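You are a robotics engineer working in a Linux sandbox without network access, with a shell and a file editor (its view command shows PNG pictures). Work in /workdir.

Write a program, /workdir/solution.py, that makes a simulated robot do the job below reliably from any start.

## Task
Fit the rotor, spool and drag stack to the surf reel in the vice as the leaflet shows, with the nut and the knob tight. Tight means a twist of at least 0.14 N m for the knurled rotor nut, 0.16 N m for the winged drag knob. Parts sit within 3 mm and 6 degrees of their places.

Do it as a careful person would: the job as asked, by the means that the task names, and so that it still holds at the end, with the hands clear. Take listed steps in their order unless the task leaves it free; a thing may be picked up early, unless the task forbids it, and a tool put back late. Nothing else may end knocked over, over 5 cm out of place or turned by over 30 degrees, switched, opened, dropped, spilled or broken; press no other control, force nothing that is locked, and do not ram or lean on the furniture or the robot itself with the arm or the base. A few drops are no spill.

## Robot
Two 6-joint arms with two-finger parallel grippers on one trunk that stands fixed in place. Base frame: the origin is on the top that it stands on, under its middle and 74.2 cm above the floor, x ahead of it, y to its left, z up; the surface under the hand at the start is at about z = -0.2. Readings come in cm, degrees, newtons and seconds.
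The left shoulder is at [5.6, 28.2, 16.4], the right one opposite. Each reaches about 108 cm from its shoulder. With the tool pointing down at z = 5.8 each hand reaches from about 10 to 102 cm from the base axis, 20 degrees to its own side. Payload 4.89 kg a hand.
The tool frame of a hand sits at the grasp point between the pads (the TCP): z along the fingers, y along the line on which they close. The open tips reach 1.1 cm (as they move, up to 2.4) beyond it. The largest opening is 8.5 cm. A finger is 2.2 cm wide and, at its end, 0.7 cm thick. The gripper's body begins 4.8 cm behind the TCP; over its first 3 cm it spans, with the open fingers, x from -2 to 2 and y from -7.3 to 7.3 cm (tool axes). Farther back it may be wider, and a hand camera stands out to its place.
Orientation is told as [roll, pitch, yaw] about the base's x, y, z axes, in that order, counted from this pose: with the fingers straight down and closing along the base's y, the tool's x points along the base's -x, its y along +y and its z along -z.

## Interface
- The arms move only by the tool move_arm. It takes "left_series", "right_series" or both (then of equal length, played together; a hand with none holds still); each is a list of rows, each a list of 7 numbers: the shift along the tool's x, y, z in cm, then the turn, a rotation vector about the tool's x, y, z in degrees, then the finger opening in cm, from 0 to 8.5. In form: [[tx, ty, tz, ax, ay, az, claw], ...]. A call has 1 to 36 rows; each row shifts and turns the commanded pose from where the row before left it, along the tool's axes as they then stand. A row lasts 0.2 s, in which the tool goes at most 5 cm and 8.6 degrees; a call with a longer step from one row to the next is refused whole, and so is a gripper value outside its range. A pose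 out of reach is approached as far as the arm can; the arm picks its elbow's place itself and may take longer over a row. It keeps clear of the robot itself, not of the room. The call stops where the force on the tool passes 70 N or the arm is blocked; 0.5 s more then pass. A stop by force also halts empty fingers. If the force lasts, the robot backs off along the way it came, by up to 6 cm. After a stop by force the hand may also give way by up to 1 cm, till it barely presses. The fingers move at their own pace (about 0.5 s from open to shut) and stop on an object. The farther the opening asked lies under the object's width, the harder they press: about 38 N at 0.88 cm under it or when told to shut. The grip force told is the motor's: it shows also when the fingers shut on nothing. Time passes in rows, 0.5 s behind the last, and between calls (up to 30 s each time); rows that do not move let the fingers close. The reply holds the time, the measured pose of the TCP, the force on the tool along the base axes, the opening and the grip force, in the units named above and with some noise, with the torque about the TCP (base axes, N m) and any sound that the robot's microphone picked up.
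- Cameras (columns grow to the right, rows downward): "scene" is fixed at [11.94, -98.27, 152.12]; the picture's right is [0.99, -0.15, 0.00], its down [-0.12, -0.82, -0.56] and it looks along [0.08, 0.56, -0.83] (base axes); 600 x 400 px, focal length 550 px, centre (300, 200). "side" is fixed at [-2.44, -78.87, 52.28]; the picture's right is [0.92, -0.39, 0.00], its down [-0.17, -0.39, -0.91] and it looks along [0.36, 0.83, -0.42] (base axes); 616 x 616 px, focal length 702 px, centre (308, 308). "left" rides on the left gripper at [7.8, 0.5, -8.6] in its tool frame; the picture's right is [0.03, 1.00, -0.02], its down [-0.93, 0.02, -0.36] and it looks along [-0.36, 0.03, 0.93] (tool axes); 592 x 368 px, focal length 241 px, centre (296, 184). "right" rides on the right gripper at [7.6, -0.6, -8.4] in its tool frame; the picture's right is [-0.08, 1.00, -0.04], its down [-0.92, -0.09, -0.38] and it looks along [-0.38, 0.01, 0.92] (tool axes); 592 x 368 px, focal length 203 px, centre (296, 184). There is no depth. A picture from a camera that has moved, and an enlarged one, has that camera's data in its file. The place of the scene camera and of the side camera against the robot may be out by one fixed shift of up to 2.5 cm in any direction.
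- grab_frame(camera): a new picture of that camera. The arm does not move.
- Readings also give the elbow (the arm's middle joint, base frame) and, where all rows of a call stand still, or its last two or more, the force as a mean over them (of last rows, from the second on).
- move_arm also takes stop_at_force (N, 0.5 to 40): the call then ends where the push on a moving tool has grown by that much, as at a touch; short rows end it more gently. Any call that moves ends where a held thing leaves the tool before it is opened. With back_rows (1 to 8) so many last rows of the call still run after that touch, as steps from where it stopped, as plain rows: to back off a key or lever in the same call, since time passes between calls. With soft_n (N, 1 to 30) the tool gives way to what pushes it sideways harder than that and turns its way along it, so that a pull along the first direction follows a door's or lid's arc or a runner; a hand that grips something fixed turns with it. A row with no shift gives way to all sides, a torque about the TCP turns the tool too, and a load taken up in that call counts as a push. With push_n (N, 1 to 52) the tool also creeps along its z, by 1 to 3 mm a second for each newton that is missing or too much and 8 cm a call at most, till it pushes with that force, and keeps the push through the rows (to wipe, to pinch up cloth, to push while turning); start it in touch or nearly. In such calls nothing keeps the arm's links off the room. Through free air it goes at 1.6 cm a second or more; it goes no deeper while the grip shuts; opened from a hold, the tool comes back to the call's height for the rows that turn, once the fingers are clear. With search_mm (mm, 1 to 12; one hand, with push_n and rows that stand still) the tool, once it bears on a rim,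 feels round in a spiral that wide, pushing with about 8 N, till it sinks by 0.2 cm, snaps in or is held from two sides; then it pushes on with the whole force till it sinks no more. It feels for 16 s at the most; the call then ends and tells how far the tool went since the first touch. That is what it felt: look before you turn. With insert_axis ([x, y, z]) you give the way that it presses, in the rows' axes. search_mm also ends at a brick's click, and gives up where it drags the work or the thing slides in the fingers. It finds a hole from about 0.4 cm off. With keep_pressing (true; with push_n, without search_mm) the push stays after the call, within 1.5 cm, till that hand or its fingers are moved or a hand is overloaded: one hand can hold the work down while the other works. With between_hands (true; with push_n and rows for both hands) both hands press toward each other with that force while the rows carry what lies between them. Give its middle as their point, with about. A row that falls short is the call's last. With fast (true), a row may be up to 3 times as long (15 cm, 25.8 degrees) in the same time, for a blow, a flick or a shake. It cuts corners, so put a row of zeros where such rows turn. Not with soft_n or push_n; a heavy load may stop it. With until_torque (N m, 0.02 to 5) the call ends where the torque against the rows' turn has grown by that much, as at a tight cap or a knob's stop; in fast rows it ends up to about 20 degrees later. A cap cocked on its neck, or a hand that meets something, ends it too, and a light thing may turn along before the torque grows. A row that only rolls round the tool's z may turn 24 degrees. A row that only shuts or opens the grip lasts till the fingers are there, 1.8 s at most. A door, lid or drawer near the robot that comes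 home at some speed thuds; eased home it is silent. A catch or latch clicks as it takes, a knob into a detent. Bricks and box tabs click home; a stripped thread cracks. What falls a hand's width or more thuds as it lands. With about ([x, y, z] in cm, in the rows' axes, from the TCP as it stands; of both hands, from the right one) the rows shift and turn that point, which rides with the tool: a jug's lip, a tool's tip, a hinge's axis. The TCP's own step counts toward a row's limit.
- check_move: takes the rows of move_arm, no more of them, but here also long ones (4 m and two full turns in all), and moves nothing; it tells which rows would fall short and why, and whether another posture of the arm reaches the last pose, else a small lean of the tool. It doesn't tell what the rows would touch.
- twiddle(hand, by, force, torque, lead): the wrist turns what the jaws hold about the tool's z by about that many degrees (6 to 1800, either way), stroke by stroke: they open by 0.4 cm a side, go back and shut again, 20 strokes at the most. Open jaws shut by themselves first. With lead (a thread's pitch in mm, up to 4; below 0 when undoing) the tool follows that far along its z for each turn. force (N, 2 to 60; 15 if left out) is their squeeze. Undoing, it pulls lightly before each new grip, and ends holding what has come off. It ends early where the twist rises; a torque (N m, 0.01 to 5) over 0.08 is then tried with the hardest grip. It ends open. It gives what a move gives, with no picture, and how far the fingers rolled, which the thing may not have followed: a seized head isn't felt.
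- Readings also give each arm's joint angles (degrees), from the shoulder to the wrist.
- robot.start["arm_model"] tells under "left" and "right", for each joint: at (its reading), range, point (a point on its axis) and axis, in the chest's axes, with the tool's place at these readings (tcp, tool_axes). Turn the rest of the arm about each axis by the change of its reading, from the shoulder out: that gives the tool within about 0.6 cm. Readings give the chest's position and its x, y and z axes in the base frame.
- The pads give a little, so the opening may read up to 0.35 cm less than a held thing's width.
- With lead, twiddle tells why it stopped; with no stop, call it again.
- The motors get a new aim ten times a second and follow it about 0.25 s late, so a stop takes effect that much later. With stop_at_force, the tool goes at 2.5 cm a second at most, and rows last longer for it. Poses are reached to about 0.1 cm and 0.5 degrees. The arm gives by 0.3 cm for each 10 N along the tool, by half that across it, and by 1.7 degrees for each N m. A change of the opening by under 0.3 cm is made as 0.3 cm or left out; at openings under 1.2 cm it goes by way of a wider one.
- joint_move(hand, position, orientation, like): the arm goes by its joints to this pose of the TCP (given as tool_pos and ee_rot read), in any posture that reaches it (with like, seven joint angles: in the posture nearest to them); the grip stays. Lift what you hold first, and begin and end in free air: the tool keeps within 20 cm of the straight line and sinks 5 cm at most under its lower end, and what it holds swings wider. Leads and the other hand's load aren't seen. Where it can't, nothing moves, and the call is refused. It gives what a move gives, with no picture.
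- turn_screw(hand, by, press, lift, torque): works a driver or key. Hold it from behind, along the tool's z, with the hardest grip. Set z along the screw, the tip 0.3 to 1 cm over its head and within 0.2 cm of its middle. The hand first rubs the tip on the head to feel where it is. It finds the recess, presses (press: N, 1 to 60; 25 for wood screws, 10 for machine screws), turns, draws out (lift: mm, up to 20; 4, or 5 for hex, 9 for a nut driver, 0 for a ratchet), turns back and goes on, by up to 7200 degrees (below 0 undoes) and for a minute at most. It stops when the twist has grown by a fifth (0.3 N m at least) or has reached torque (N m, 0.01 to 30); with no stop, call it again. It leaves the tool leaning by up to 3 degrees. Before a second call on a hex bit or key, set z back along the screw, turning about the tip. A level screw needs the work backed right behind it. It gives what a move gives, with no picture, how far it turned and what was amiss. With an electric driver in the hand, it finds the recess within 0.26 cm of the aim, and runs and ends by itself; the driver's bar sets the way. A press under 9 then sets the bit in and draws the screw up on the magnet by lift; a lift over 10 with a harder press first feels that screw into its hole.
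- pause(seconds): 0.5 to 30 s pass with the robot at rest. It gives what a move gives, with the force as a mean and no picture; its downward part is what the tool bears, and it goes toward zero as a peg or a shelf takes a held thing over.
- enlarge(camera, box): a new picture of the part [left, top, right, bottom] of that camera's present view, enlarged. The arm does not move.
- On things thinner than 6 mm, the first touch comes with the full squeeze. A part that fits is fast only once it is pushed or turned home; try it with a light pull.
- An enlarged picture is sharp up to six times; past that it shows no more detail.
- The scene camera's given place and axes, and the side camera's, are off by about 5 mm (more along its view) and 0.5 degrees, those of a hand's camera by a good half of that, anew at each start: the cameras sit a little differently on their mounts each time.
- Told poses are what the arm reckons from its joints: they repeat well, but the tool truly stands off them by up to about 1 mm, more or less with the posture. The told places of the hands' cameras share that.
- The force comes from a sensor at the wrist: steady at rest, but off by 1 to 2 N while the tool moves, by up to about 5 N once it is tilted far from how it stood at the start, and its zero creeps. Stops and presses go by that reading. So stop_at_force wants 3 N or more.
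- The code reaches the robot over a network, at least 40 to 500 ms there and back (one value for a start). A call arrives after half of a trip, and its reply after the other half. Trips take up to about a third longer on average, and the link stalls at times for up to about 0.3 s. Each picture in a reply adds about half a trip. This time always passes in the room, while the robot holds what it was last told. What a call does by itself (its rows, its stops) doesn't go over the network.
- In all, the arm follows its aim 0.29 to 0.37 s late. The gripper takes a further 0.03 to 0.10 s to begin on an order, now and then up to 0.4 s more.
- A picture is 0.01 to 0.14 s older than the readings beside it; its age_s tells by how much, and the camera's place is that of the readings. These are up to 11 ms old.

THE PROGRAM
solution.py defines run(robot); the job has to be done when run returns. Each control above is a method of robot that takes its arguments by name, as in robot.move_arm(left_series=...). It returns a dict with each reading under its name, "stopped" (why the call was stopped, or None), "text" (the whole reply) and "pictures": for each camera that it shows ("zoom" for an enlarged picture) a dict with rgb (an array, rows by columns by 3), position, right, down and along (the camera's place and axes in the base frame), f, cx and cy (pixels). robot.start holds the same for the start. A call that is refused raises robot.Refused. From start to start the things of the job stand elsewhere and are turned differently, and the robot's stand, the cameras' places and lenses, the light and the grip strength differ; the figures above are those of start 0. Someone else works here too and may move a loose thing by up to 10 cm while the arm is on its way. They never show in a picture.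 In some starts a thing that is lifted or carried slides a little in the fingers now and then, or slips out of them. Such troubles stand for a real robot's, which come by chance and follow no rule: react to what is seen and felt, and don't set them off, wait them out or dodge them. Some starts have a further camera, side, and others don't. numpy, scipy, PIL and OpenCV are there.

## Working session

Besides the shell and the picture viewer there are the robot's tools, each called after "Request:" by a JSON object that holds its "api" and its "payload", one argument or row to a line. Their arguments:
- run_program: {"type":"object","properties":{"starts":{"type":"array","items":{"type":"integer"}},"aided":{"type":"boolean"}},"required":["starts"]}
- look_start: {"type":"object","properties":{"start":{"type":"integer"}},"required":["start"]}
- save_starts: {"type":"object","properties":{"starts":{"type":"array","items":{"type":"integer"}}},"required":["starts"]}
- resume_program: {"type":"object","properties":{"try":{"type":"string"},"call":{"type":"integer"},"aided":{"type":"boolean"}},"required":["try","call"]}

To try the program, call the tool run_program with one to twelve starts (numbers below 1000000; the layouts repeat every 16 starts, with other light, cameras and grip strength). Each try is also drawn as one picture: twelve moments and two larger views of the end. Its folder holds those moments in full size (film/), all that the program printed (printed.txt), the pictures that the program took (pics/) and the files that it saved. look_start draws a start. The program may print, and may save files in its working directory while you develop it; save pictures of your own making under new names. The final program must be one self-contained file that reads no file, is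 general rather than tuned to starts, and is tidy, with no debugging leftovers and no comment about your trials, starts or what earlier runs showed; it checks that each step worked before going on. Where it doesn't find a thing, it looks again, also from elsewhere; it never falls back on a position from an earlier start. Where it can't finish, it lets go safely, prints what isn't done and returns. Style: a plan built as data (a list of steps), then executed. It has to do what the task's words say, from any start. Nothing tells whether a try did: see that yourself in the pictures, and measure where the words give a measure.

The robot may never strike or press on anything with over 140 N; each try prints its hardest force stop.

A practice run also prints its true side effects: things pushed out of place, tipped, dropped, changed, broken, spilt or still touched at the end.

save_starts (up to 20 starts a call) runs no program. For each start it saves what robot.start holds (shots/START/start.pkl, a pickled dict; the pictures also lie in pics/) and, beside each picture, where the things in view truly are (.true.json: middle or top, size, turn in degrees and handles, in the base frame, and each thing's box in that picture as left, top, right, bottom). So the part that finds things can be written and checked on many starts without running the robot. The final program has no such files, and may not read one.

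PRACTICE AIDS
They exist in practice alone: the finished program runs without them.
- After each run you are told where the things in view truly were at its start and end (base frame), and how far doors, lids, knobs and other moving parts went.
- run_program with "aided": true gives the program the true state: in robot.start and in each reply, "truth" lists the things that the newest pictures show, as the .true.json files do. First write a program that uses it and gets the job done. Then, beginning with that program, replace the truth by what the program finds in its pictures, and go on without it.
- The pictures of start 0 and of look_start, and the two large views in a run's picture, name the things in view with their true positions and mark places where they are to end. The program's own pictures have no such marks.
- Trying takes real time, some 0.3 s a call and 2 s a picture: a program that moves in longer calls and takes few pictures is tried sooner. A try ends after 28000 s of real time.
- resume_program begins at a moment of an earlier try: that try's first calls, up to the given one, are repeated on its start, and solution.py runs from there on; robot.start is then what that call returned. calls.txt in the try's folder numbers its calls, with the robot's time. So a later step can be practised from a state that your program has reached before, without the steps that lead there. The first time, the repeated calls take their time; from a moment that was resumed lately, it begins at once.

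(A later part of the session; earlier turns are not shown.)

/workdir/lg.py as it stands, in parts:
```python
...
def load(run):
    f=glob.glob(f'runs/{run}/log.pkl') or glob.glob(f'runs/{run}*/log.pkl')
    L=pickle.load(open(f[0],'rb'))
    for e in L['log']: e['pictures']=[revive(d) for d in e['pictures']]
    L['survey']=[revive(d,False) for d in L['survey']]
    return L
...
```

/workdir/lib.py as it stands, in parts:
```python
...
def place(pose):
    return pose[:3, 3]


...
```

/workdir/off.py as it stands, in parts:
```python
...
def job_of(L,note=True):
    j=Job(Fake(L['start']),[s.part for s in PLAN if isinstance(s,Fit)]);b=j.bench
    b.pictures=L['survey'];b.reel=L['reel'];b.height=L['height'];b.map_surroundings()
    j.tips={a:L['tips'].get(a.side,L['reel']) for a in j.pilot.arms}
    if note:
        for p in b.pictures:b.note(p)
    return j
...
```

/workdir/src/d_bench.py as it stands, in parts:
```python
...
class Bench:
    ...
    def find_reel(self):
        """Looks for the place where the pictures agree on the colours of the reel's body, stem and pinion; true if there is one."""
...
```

```bash
cd /workdir && cat src/e_arm.py src/f_pilot.py; sed -n 1,24p src/d_bench.py; sed -n 86,140p src/d_bench.py
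```

```text
# ---------------------------------------------------------------- the arms

class Linkage:
    """An arm's kinematics in its elbow-up posture.

    A posture is (swing, shoulder, elbow, pitch of the wrist, side lean of the tool, roll of the tool).
    """

    def __init__(self, start, side):
        model = start["arm_model"][side]
        points = np.array(model["point"])
        self.shoulder = start["chest position"] + points[0] @ np.array(start["chest axes"])
        self.inward = -np.sign(self.shoulder[1])
        self.offset = abs((points[5] - points[0]) @ model["axis"][1])
        self.upper = norm(np.cross(points[3] - points[1], model["axis"][1]))
        self.fore = norm(points[4] - points[3])
        self.wrist = abs((points[6] - points[5]) @ model["axis"][5])
        self.hand = abs((model["tcp"] - points[5]) @ model["axis"][6])
        self.elbow_limit, self.roll_limit = model["range"][3][1], model["range"][6][1]

    def _axes(self, swing):
        return level(swing), level(swing + 90)

    def posture(self, tool, spare=2):
        """The posture for a tool pose, or None if the arm cannot take it with room to spare."""
        centre = place(tool) - self.hand * tool[:3, 2] - self.shoulder
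        if norm(centre[:2]) < self.offset + 1 + spare / 2:
            return None
        swing = heading(centre) - self.inward * np.degrees(np.arcsin(self.offset / norm(centre[:2])))
        ahead, left = self._axes(swing)
        link = unit(np.cross(tool[:3, 2], left))
        out, up = (centre - self.wrist * link) @ np.c_[ahead, Z]
        cosine = (out ** 2 + up ** 2 - self.upper ** 2 - self.fore ** 2) / (2 * self.upper * self.fore)
        elbow = np.arccos(np.clip(cosine, -1, 1))
        if not 5 * spare < np.degrees(elbow) < self.elbow_limit - spare:
            return None
        shoulder = np.arctan2(out, up) - np.arctan2(self.fore * np.sin(elbow), self.upper + self.fore * np.cos(elbow))
        pitch = np.arctan2(-link[2], link @ ahead)
        roll = np.arctan2(tool[:3, 1] @ link, -tool[:3, 0] @ link)
        if abs(np.degrees(roll)) > self.roll_limit - 2 * spare:
            return None
        return np.r_[swing, np.degrees([shoulder, elbow, pitch, np.arcsin(tool[:3, 2] @ left), roll])]

    def joints(self, posture):
        """The places of elbow and wrist in the arm's plane, the step to the upper arm's plane, and the tool."""
        ahead, left = self._axes(posture[0])
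        shoulder, fore = np.radians([posture[1], posture[1] + posture[2]])
        elbow = self.shoulder + self.upper * (np.sin(shoulder) * ahead + np.cos(shoulder) * Z)
        wrist = elbow + self.fore * (np.sin(fore) * ahead + np.cos(fore) * Z)
        step = self.inward * self.offset * left
        tool = (shift(wrist + step) @ turn(Z * posture[0]) @ turn(Y * posture[3]) @ shift(X * self.wrist)
                @ turn(X * posture[4]) @ hand_down(-Z * self.hand, -posture[5]))
        return elbow, wrist, step, tool

    def tool(self, posture):
        return self.joints(posture)[3]

    def shape(self, posture):
        """The arm as balls: shoulder and upper arm, forearm, wrist."""
        elbow, wrist, step, tool = self.joints(posture)
        centre, along = carry(tool, -Z * self.hand), tool[:3, 2]
        upper = [rod(self.shoulder, self.shoulder + 1.1 * step, 6.6), rod(self.shoulder + step, elbow + step, 5.8)]
        fore = [rod(elbow + 1.1 * step, elbow, 6.4), rod(elbow, wrist, 4.8)]
        end = [rod(wrist - 0.1 * step, wrist + step, 4.6), rod(wrist + step, centre, 4.6),
               rod(centre - 2 * along, centre + 8 * along, 4.3)]
        return [np.concatenate(group) for group in (upper, fore, end)]

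    @cached_property
    def foot(self):
        ground = self.shoulder * [1, 1, 0]
        return np.concatenate([rod(ground + Z * 3, self.shoulder + Z, 7),
                               moved(shift(ground), block((-9.5, 9.5), (-9.5, 9.5), (-0.6, 0.6), ball=0.6))])


class Arm:
    """One arm with its gripper and camera. All moves are reckoned from the measured pose."""

    def __init__(self, robot, readings, side):
        self.robot, self.readings, self.side = robot, readings, side
        self.linkage = Linkage(robot.start, side)
        self.camera = Camera()
        self.claw = WIDE_OPEN
        self.load = None   # the part in the fingers and its pose in the tool's frame
        self.lens = Picture(robot.start["pictures"][side], self.camera, self.tool, self.opening)

    @property
    def tool(self):
        pose = shift(self.readings[self.side + "_tool_pos"])
        pose[:3, :3] = Rotation.from_euler("xyz", self.readings[self.side + "_ee_rot"], degrees=True).as_matrix()
        return pose @ hand_down([0, 0, 0])

    @property
    def posture(self):
        posture = self.linkage.posture(self.tool, spare=-1)
        if posture is None:
            raise Trouble(f"the {self.side} arm is in a posture from which no way is known")
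        return posture

    @property
    def mount(self):
        """The camera's pose in the tool's frame."""
        return inverse(self.lens.tool) @ self.lens.pose

    @property
    def opening(self):
        return self.readings[self.side + "_grip_width"]

    @property
    def squeeze(self):
        return self.readings[self.side + "_grasp_force"]

    @property
    def force(self):
        return np.array(self.readings[self.side + "_force"])

    @property
    def moment(self):
        return np.array(self.readings[self.side + "_moment"])

    def boxes(self):
        """Boxes round the hand and what it holds."""
        if self.load is None:
            return hand_boxes(max(self.opening, self.claw))
        part, held = self.load
        return np.concatenate([hand_boxes(self.opening), [bounds_of(moved(held, part.body))]])

    def call(self, control, **arguments):
        try:
            reply = getattr(self.robot, control)(**arguments)
        except self.robot.Refused as refusal:
            raise Trouble(f"{control} was refused: {refusal}") from refusal
        self.readings.update(reply)
        return reply

    def rows(self, poses):
        steps = [inverse(a) @ b for a, b in itertools.pairwise([self.tool, *poses])]
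        return [[*map(float, place(step)), *map(float, rotvec_of(step)), float(self.claw)] for step in steps]

    def play(self, poses, **options):
        """Moves through the poses, one a row. Returns why the move was stopped, or None."""
        rows = self.rows(poses)
        for first in range(0, len(rows), 36):
            stopped = self.call("move_arm", **{self.side + "_series": rows[first:first + 36]}, **options)["stopped"]
            if stopped and "left the tool" in stopped:
                self.load = None
                raise Lost("a part slipped out of the fingers")
            if stopped:
                return stopped
        return None

    def line(self, goal, pace, spin=7.0):
        """Poses on the straight way to the goal, at most a pace apart."""
        start = self.tool
        way, twist = place(goal) - place(start), rotvec_of(inverse(start) @ goal)
        count = int(max(1, np.ceil(norm(way) / pace), np.ceil(norm(twist) / spin)))
        return [shift(way * t) @ start @ turn(twist * t) for t in np.arange(1, count + 1) / count]

    def roll(self, degrees):
        """Poses on a turn about the tool's own axis."""
        return [self.tool @ turn(Z * part) for part in np.linspace(0, degrees, int(abs(degrees) / 21) + 2)[1:]]

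    def follow(self, poses, **options):
        """Moves through free air, comes to rest and checks that the hand has arrived."""
        stopped = self.play([*poses, poses[-1]], **options)
        miss = inverse(self.tool) @ poses[-1]
        if stopped or norm(place(miss)) > 0.8 or norm(rotvec_of(miss)) > 3:
            raise Trouble(f"the {self.side} hand did not get there: {stopped or 'it fell short'}")

    def glide(self, goal, pace=3.0):
        self.follow(self.line(goal, pace))

    def settle(self, goal):
        """Takes out the small error that a longer move leaves."""
        for _ in range(3):
            miss = inverse(self.tool) @ goal
            if norm(place(miss)) < 0.025 and norm(rotvec_of(miss)) < 0.25:
                return
            self.glide(goal, 1.5)

    def feel(self, goal, force, pace=0.15):
        """Moves slowly towards the goal. Tells whether it met this force on the way."""
        return self.play(self.line(goal, pace), stop_at_force=force) is not None

    def bear(self, poses, force, **options):
        """Moves through the poses while pushing straight down with this force."""
        return self.play(poses, push_n=force, insert_axis=(-self.tool[2, :3]).tolist(), **options)

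    def grip(self, opening):
        self.claw = float(np.clip(opening, 0, WIDE_OPEN))
        self.play([self.tool] * 2)

    def release(self, opening):
        self.load = None
        self.grip(opening)

    def rest(self, seconds=0.5):
        self.call("pause", seconds=seconds)

    def look(self, box=None):
        if box is None:
            raw = self.call("grab_frame", camera=self.side)["pictures"][self.side]
        else:
            raw = self.call("enlarge", camera=self.side, box=[int(round(v)) for v in box])["pictures"]["zoom"]
        return Picture(raw, self.camera, self.tool, self.opening)

    def look_at(self, point, radius):
        """An enlarged picture of the ball with this radius round the point."""
        as_at_start = carry(self.lens.tool @ inverse(self.tool), point)
        distance = norm(as_at_start - place(self.lens.pose))
        size = self.lens.size
        half = size * np.clip(radius * self.lens.f / distance / size[1], 1 / 12, 1 / 2)
        middle = np.clip(self.lens.project(as_at_start), half, size - half)
        return self.look([*(middle - half), *(middle + half)])


# ---------------------------------------------------------------- finding ways

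PARKED = np.array([0.0, -10, 40, -80, 0, 0])
CAMERA_POLE = np.concatenate([drum(5.8, 0, 8), block((-5, 7), (-2.6, 2.6), (8, 10.6), ball=0.6), balls((-8, 0, 12), 4.5),
                              rod((0, 0, 12), (-14.5, 0, 78), 2.5), rod((-14.5, 0, 78), (-14.5, 0, 110), 2.5)])


def crowding(gap):
    """How much a narrow gap counts against a pose."""
    return 20 * max(0.1 - gap, 0) + 3 * max(1.2 - gap, 0) ** 2 + 0.1 * max(2.5 - gap, 0)


class Pilot:
    """Moves the arms clear of the workplace. One arm works at a time; the other stands upright."""

    def __init__(self, robot, bench):
        readings = dict(robot.start)
        self.bench = bench
        self.arms = [Arm(robot, readings, side) for side in ("left", "right")]

    def other(self, arm):
        return self.arms[arm is self.arms[0]]

    def surroundings(self, arm, without=None):
        other = self.other(arm).linkage
        return np.concatenate([self.bench.obstacles(without), CAMERA_POLE, other.foot, *other.shape(PARKED)])

    def gaps(self, arm, posture, boxes, obstacles):
        """The gaps round the arm in this posture; its links have to keep more distance than the hand.

        They are: hand to the low things on the bench, hand to obstacles, hand to the arm's own base,
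        wrist to that base, links to obstacles, and anything to the walls.
        """
        if posture is None:
            return np.full(6, -np.inf)
        tool = arm.linkage.tool(posture)
        upper, fore, wrist = arm.linkage.shape(posture)
        own, links = np.concatenate([upper, arm.linkage.foot]), np.concatenate([upper, fore, wrist])
        outermost = np.concatenate([links, balls(carry(tool, corners_of(boxes)), 0)])
        to_walls = self.bench.walls[:, 2] - outermost[:, :2] @ self.bench.walls[:, :2].T - outermost[:, 3:]
        return np.array([np.min(outermost[:, 2] - outermost[:, 3]) - self.bench.height - LOW_THINGS,
                         *(gaps_to_boxes(boxes, tool, shape).min(initial=AMPLE) for shape in (obstacles, own)),
                         gap_between(swollen(wrist, 3.3), own), gap_between(swollen(links, 1), obstacles),
                         to_walls.min(initial=AMPLE) - 1])

    def room(self, arm, tool, boxes, obstacles, low=False):
        """The least gap round the arm with its tool at this pose. A hand that works low down is let near the bench."""
        return self.gaps(arm, arm.linkage.posture(tool), boxes, obstacles)[int(low):].min()

    def way(self, arm, goal):
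        """Postures that lead to the goal, as directly as the room allows."""
        obstacles, boxes, start = self.surroundings(arm), arm.boxes(), arm.posture
        ends = [(end, self.gaps(arm, end, boxes, obstacles) - 0.3) for end in (start, goal)]

        def roomy(posture, margin):
            """A gap that is narrow at an end may stay so, except that the hand has to get away from things."""
            allowed = np.min([gaps + (np.arange(6) < 2) * 0.15 * length([posture, end]) for end, gaps in ends], axis=0)
            return np.all(self.gaps(arm, posture, boxes, obstacles) >= np.minimum(allowed, margin))

        def detours(posture, far):
            tool = arm.linkage.tool(posture)
            steps = [Z * 0, Z * 7, -7 * tool[:3, 2], Z * 15, -15 * tool[:3, 2], Z * 26]
            steps += [Z * rise + 0.7 * rise * level(side) for rise in far for side in range(0, 360, 60)]
            return [tuple(p) for step in steps if (p := arm.linkage.posture(shift(step) @ tool, spare=0)) is not None]

        def length(stops):
            return norm(np.diff([place(arm.linkage.tool(stop)) for stop in stops], axis=0)).sum()

        @cache
        def clear(a, b, margin):
            count = int(max(length([a, b]) / 2.5, np.abs(np.subtract(a, b)).max() / 8)) + 2
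            return all(roomy(posture, margin) for posture in np.linspace(a, b, count)[1:])

        for margin, far in ((ROOMY, ()), (ROOMY, (10, 18)), (ROOMY / 2, (10, 18))):
            ways = [(tuple(start), a, b, tuple(goal)) for a in detours(start, far) for b in detours(goal, far)]
            for stops in sorted(ways, key=length):
                if all(clear(*stops[first:first + 2], margin) for first in (0, 2, 1)):
                    return np.array(stops)
        raise Trouble(f"the {arm.side} arm has no clear way")

    def swing(self, arm, goal):
        poses = []
        for a, b in itertools.pairwise(self.way(arm, goal)):
            if np.abs(a - b).max() > 0.05:
                steps = [inverse(p) @ q for p, q in itertools.pairwise(map(arm.linkage.tool, np.linspace(a, b, 21)))]
                count = int(20 * max(max(norm(place(step)) / 4.3, norm(rotvec_of(step)) / 7.6) for step in steps)) + 1
                poses += [arm.linkage.tool(p) for p in [*np.linspace(a, b, count + 1)[1:], b]]
        if poses:
            arm.follow(poses[:-1])

    def park(self, arm):
        if np.abs(arm.posture - PARKED).max() > 3:
            self.swing(arm, PARKED)

    def travel(self, arm, tool):
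        goal = arm.linkage.posture(tool)
        if goal is None:
            raise Trouble(f"a pose is out of the {arm.side} arm's reach")
        self.park(self.other(arm))
        self.arm = arm
        self.swing(arm, goal)

    def can_stand(self, arm, tool, boxes=hand_boxes(WIDE_OPEN)):
        return self.room(arm, tool, boxes, self.surroundings(arm)) >= ROOMY

    def standoff(self, arm, tool, way, least):
        """The nearest pose along this way from the tool's, at least so far off, where the hand has ample room."""
        obstacles = self.surroundings(arm)
        poses = [shift(way * distance) @ tool for distance in np.arange(least, least + 16, 1.5)]
        gaps = [self.gaps(arm, arm.linkage.posture(pose), arm.boxes(), obstacles) for pose in poses]
        return poses[np.argmin(np.sum(np.minimum(np.subtract(gaps, ROOMY), 0) ** 2, axis=1))]

    def look_down(self, x, y, arms):
        """A wide and a closer picture from straight above this spot, by the first of the arms that gets there."""
        for arm in arms:
            tool = frame(Y, X, -Z, np.array([x, y, 48.0])) @ inverse(arm.mount)
            if self.can_stand(arm, tool):
                with contextlib.suppress(Trouble):
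                    arm.claw = WIDE_OPEN
                    self.travel(arm, tool)
                    return [arm.look(), arm.look(np.r_[arm.lens.size / 4, arm.lens.size * 3 / 4])]
        return []

    def viewpoint(self, arm, target, radius, sights):
        """A handy pose from which the camera has a free view of the target, well aside from the given sights."""
        obstacles = np.concatenate([self.surroundings(arm, target), arm.linkage.foot])
        offsets = obstacles[:, :3] - target
        yaw = heading(target - arm.linkage.shoulder) - np.clip(arm.posture[5], -90, 90)
        choices = []
        for slant, azimuth in itertools.product((17, 30, 45), range(0, 360, 30)):
            sight = carry(turn(Z * azimuth) @ turn(Y * slant), -Z)
            if any(angle_between(sight, other) < 28 for other in sights):
                continue
            beside = (norm(np.cross(offsets, sight)) - obstacles[:, 3])[offsets @ sight < -1]
            hidden = np.clip(1 - np.min(beside, initial=99) / (radius + 0.4), 0, 2)
            for distance, spin in itertools.product((19, 27), (0, 70, -70)):
                upright = hand_down([0, 0, 0], yaw + spin)
                aim = carry(upright, Z * distance - place(arm.mount))
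                tool = shift(target) @ swivel(aim, sight) @ upright @ shift(-Z * distance)
                effort = angle_between(aim, sight) + 0.1 * abs(spin) + 0.5 * norm(place(tool) - place(arm.tool))
                choices.append((effort + slant + 2 * distance + 150 * hidden, tool))
        return next((tool for _, tool in sorted(choices, key=lambda c: c[0]) if self.can_stand(arm, tool)), None)

    def close_up(self, arm, target, radius, earlier):
        """One more enlarged picture of the target, from another side than the earlier ones."""
        tool = self.viewpoint(arm, target, radius, [target - place(picture.pose) for picture in earlier])
        if tool is None:
            raise Trouble(f"the {arm.side} hand has no view of a spot")
        arm.claw = WIDE_OPEN
        self.travel(arm, tool)
        picture = arm.look_at(target, 1.15 * radius + 1.3)
        picture.mask(self.surroundings(arm, target), target)
        return picture

    def close_ups(self, arm, target, radius):
        first = self.close_up(arm, target, radius, [])
        return [first, self.close_up(arm, target, radius, [first])]


# ---------------------------------------------------------------- the workplace

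BOARD = 0.8          # the thickness of a parts board, and the height of the posts on it
LEAFLET_SLOPE = 1.9
LEAFLET_HEIGHT = 27.0
LOW_THINGS = 3.0     # the height of boards, posts and trays
WORK_RADIUS = 54.0   # what lies farther from the reel belongs to another job, and may be as tall as the reel


class Bench:
    """What the pictures from above have shown of the workplace, and what has been done there since."""

    def __init__(self, parts):
        self.loose = list(parts)
        self.fitted = []
        self.pictures = []
        self.sightings = {part: np.empty((0, 3)) for part in parts}
        self.reel = None
        self.height = 0.0
        self.chart = Chart((-20, -90), (95, 110), 0.5)
        self.bare = np.zeros(self.chart.shape, bool)
        self.walls = np.empty((0, 3))
        self.backdrop = balls([], 0)


    def covered(self, spot, radius):
        """The share of the bench round this spot on which something lay at the survey."""
        cells = self.chart.places(grid(*map(np.arange, self.chart.shape)))
        return 1 - self.bare[norm(cells - spot[:2]) < radius + 0.5].mean()

    def note(self, picture):
        """Adds the parts that a picture from above seems to show."""
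        picture.mask(np.concatenate([moved(self.reel, REEL_SHAPE), *self.fitted]), place(self.reel) - Z * 12)
        for part in set(self.loose):
            seen = sightings(part, picture, self.height + BOARD)
            seen = seen[self.within_walls(seen) & (norm(seen[:, :2] - place(self.reel)[:2]) < WORK_RADIUS)]
            self.sightings[part] = np.concatenate([self.sightings[part], seen])

    def expect(self, part, spot):
        self.sightings[part] = np.concatenate([self.sightings[part], [[*spot[:2], 0.8]]])

    def forget(self, spot, radius, parts=None):
        for part in parts or self.sightings:
            self.sightings[part] = self.sightings[part][norm(self.sightings[part][:, :2] - spot[:2]) > radius]

    def leads(self, part, least):
        """The spots at which the part was sighted with at least this merit, the best first."""
        seen, leads = self.sightings[part][np.argsort(-self.sightings[part][:, 2])], []
        while len(seen):
            same = norm(seen[:, :2] - seen[0, :2]) < 1.5
            merit = np.r_[seen[same, 2], 0, 0][:3] @ [0.6, 0.25, 0.15]
            leads.append((merit, np.r_[seen[0, :2], self.height + BOARD]))
            seen = seen[~same]
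        return [spot for merit, spot in sorted(leads, key=lambda lead: -lead[0]) if merit >= least]

    def all_sighted(self):
        return all(len(self.leads(part, 0.5)) >= self.loose.count(part) for part in self.loose)

    def ground_under(self, part, pose):
        """The height of the bench or board on which the part lies, or on which its post stands."""
        lowest = pose[2, 3] - part.bands[0].outer * np.sin(np.radians(tilt_of(pose)))
        return lowest - BOARD * (lowest > self.height + 1.6 * BOARD)

    def mount(self, part, pose):
        self.loose.remove(part)
        self.fitted.append(moved(pose, part.body))

    def obstacles(self, without=None):
        """All that stands on the bench, but for the part or the shaft at the given spot."""
        if self.reel is None:
            return self.backdrop
        things = [(place(self.reel), rod(-Z * 7.6, -Z * 0.3, 0.5))]
        for part in set(self.loose):
            top = part.height + BOARD * (part.height < BOARD)
            things += [(spot, drum(part.radius, -BOARD, top)) for spot in self.leads(part, 0.3)[:self.loose.count(part)]]
        shapes = [moved(shift(spot), shape) for spot, shape in things if without is None or norm((spot - without)[:2]) > 2]
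        return np.concatenate([self.backdrop, moved(self.reel, REEL_SHAPE), *self.fitted, *shapes])
```

```bash
cd /workdir && cat build.sh x_trace.py off.py mkres.py t33.py ov.sh; ls runs | tail -20
```

```text
#!/bin/bash
cd /workdir; cat src/*.py > lib.py; cat lib.py "$@" > solution.py


# ---- development tracing
import pickle, time, traceback
LOG = []; np.set_printoptions(suppress=True, linewidth=200)
def _trace(self, tag, part, pose, pictures, **values):
    rd = self.pilot.arm.readings
    truth = [t for t in rd.get("truth", []) if part is not None and t["name"] == part.name] if pictures else []
    if pose is not None and truth:
        truth = [min(truth, key=lambda t: norm(place(pose) - t["centre"]))]
    if tag in ("twist", "stroke"):
        values["true"] = [(t["yaw"], t["foot_top_z"][0]) for t in rd.get("truth", []) if ("nut" in t["name"] or "knob" in t["name"]) and t["centre"][2] > 10]
    if tag == "gripped": values["g"] = rd[self.pilot.arm.side + "_grasp_force"]
    f = lambda v: np.round(v, 2) if isinstance(v, (float, np.ndarray, np.floating)) else v
    print(f"  [{len(LOG)} c{CALLS[0]} t{rd['clock']:.0f}] {tag}", *(f"{k}={f(v)}" for k, v in values.items() if k[0] != "_"),
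          *([f"at {place(pose).round(2)} tilt {tilt_of(pose):.1f} yaw {heading(pose[:3, 0]):.1f}"] if pose is not None and pictures and tag != "grasp" else []),
          *([f"TRUE {t['centre'][:2]} {t['foot_top_z'][0]} tilt {t['tilt']} yaw {t['yaw']}" for t in truth] if tag != "grasp" else []), flush=True)
    LOG.append(dict(tag=tag, part=part and part.name, pose=pose, values=values, truth=truth, pictures=[_pack(p) for p in pictures]))
def _pack(p):
    return {k: getattr(p, k) for k in ("tool", "opening", "rgb", "size", "f", "centre", "told")} | {"corr": p.camera.correction, "mask": np.packbits(p.unhidden)}
Job.trace = _trace
CALLS = [0]; MOVES = []; SEEN = []
_call = Arm.call
def _counted(self, control, **arguments):
    CALLS[0] += 1
    reply = _call(self, control, **arguments)
    for line in reply["text"].split("\n"):
        if any(w in line for w in ("sound", "heard", "thud", "out of reach", "search")): print("     NOTE", CALLS[0], line[:170])
    MOVES.append((CALLS[0], self.side, control, {k: v for k, v in arguments.items() if "series" not in k}, self.tool, reply["text"]))
    for t in reply.get("truth", []): SEEN.append((CALLS[0], t)) if control in ("enlarge", "grab_frame") or reply.get("stopped") else 0
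    if reply.get("stopped") and not any(k in arguments for k in ("stop_at_force", "until_torque")): print("     STOP", CALLS[0], reply["stopped"][:70], place(self.tool))
    return reply
Arm.call = _counted
_init = Job.__init__
JOBS = []
def _new(self, *a):
    _init(self, *a); JOBS.append(self)
Job.__init__ = _new
_run = run
def run(robot):
    t = time.time()
    try:
        _run(robot)
    except Exception:
        traceback.print_exc(file=__import__("sys").stdout)
    finally:
        j = JOBS[0]
        pickle.dump(dict(log=LOG, moves=MOVES, seen=SEEN, reel=j.bench.reel, height=j.bench.height, tips={a.side: v for a, v in j.tips.items()}, walls=j.bench.walls,
                         survey=[_pack(p) for p in j.bench.pictures], start=robot.start), open("log.pkl", "wb"))
        print(f"real {time.time() - t:.0f} s, cpu {time.process_time():.0f} s" + "\n" * 1 + " " * 4000)
from lg import *
np.set_printoptions(suppress=True,linewidth=170,precision=2)
class Fake:
    class Refused(Exception): pass
    def __init__(s,start): s.start=start
def job_of(L,note=True):
    j=Job(Fake(L['start']),[s.part for s in PLAN if isinstance(s,Fit)]);b=j.bench
    b.pictures=L['survey'];b.reel=L['reel'];b.height=L['height'];b.map_surroundings()
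    j.tips={a:L['tips'].get(a.side,L['reel']) for a in j.pilot.arms}
    if note:
        for p in b.pictures:b.note(p)
    return j
def put(arm,tool):
    arm.readings[arm.side+'_tool_pos']=place(tool);arm.readings[arm.side+'_ee_rot']=Rotation.from_matrix((tool@hand_down([0,0,0]))[:3,:3]).as_euler('xyz',degrees=True)
def silhouette(im,p,shape,col=(255,0,0)):
    m=np.zeros(im.shape[:2],np.uint8);d=carry(inverse(p.pose),shape[:,:3])[:,2];ok=d>shape[:,3]+2
    for u,r in zip(p.project(shape[ok,:3]),p.f*shape[ok,3]/d[ok]):
        if np.abs(u).max()<1e4: cv2.circle(m,u.astype(int).tolist(),int(r),1,-1)
    cv2.drawContours(im,cv2.findContours(m,cv2.RETR_EXTERNAL,cv2.CHAIN_APPROX_NONE)[0],-1,col,1);return im
def wire(im,p,boxes,pose,col=(0,255,0)):
    for b in boxes:
        c=p.project(carry(pose,grid(*b)))
        for ax in range(3):
            for u,v in np.moveaxis(c,ax,2).reshape(-1,2,2):
                if max(np.abs(u).max(),np.abs(v).max())<1e4: cv2.line(im,u.astype(int).tolist(),v.astype(int).tolist(),col,1,cv2.LINE_AA)
    return im
def bright(p): return np.ascontiguousarray((255*np.clip(p.colours/230,0,1)**.7).astype(np.uint8))
# python mkres.py RUN_startN first_step [last_step] -> x_resume.py (build: ./build.sh x_resume.py [exp.py] x_trace.py)
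from off import *
import base64,zlib
L=load(sys.argv[1]);first=int(sys.argv[2]);last=int(sys.argv[3]) if len(sys.argv)>3 else 99
j=job_of(L);b=j.bench
done=[s for s in PLAN[:first] if isinstance(s,Fit)]
left={}
for s in done: left[s.part.name]=left.get(s.part.name,0)+1
for e in L['log']:
    if e['tag']=='gripped' and e['part'] in left: b.forget(place(e['pose']),PARTS[e['part']].radius+.7)
corr={}
for e,side in zip([e for e in L['log'] if e['tag']=='gauge'],('right','left')): corr[side]=e['pictures'][0].camera.correction
st={k:v for k,v in L['start'].items() if k not in('pictures','truth','text')}
st['pictures']={s:dict(L['start']['pictures'][s],rgb=np.zeros_like(L['start']['pictures'][s]['rgb'])) for s in('left','right')}
S=dict(start=st,reel=b.reel,height=b.height,walls=b.walls,backdrop=b.backdrop.astype(np.float32),bare=b.bare,sightings={p.name:v for p,v in b.sightings.items()},tips=L['tips'],corr=corr)
open('x_resume.py','w').write(f'''

import pickle, base64, zlib
_S = pickle.loads(zlib.decompress(base64.b85decode({base64.b85encode(zlib.compress(pickle.dumps(S)))!r})))
_FULL = PLAN; PLAN = PLAN[{first}:{last}+1]
class _R:
    def __init__(s, robot): s._r = robot; s.start = _S["start"]
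    def __getattr__(s, k): return getattr(s._r, k)
_init0 = Job.__init__
def _resumed(self, robot, parts):
    _init0(self, _R(robot), [s.part for s in _FULL if isinstance(s, Fit)])
    b = self.bench
    for k in ("reel", "height", "walls", "backdrop", "bare"): setattr(b, k, _S[k])
    b.backdrop = b.backdrop.astype(float)
    b.sightings = {{p: _S["sightings"][p.name] for p in b.sightings}}
    for a in self.pilot.arms:
        a.camera.correction = _S["corr"][a.side]; self.tips[a] = _S["tips"][a.side]
    for s in _FULL[:{first}]:
        if isinstance(s, Fit): self.yaws[s.part] = 0; b.mount(s.part, b.reel @ shift(Z * s.seat))
    self.pilot.arm.readings.update(robot.pause(seconds=0.5))
    self.pilot.arm = max(self.pilot.arms, key=lambda a: np.abs(a.posture - PARKED).max())
Job.__init__ = _resumed
''')
from off import *
import time
# python t33.py RUN:idx ... : grasp choice at logged inspections
ims=[]
for a in sys.argv[1:]:
  r,ii=a.split(':');L=load(r)
  for i in ii.split(','):
    j=job_of(L);e=L['log'][int(i)] if i.isdigit() else [e for e in L['log'] if e['tag']=='inspect' and i in e['part']][0]
    part=PARTS[e['part']];k=[n for n,s in enumerate(PLAN) if isinstance(s,Fit) and s.part is part][0]
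    for s in PLAN[:k]:
        if isinstance(s,Fit): j.bench.mount(s.part,L['reel']@shift(Z*s.seat))
    pose,sup=hunt(part,np.r_[place(e['pose'])[:2]+.3,L['height']+.8],e['pictures'])
    col=np.mean([likeness(part,pose,p) for p in e['pictures']])
    if part.radius*np.radians(tilt_of(pose))<.2: pose=shift(part.middle(pose)-Z*part.height/2)@turn(Z*heading(pose[:3,0]))
    cl=j.clutter(part,pose,e['pictures']);print(r,i,part.name,round(sup,2),round(col,2))
    if sup<.6: continue
    for arm in j.tips:
        t=time.time();g=j.best_grasp(arm,PLAN[k],pose,cl,[])
        if g.grip is None: print('  ',arm.side,'none',round(time.time()-t));continue
        tool=pose@g.local;sw=hand_boxes(g.opening);sw[:,2,0]-=8
        print('  ',arm.side,type(g.grip).__name__,g.grip.width,g.grip.aside,f'open {g.opening} cost {g.cost:.1f} tilt {angle_between(-Z,g.local[:3,2]):.0f}',j.pilot.gaps(arm,arm.linkage.posture(tool),sw,j.pilot.surroundings(arm,place(pose))),round(time.time()-t),'s')
#!/bin/bash
# overview of a run: ./ov.sh 023
for d in runs/$1_*; do echo "== ${d#runs/} $(grep -c '^Done' $d/printed.txt)/20"; grep -E "^(Trying|Could|[A-Za-z]*Error)|NOTE|STOP" $d/printed.txt | tr -s ' ' | cut -c1-150 | uniq -c | sed 's/^ *1 //'; done
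025_start32
026_start32
027_start32
028_start32
029_start32
030_start46
031_start32
032_start40
033_start100
033_start102
033_start106
033_start107
033_start108
033_start111
033_start112
033_start115
033_start117
033_start120
033_start126
033_start98
```

```bash
cd /workdir && ./build.sh x_trace.py && python - <<'E'
from off import *
L=load('023_start40');j=job_of(L,False);r=j.bench.reel.copy()
print(j.bench.find_reel(),place(j.bench.reel),place(r))
E
cp -r src old/src_034
```

```text
True [29.    0.75 16.6 ] [28.92  0.83 16.1 ]
```

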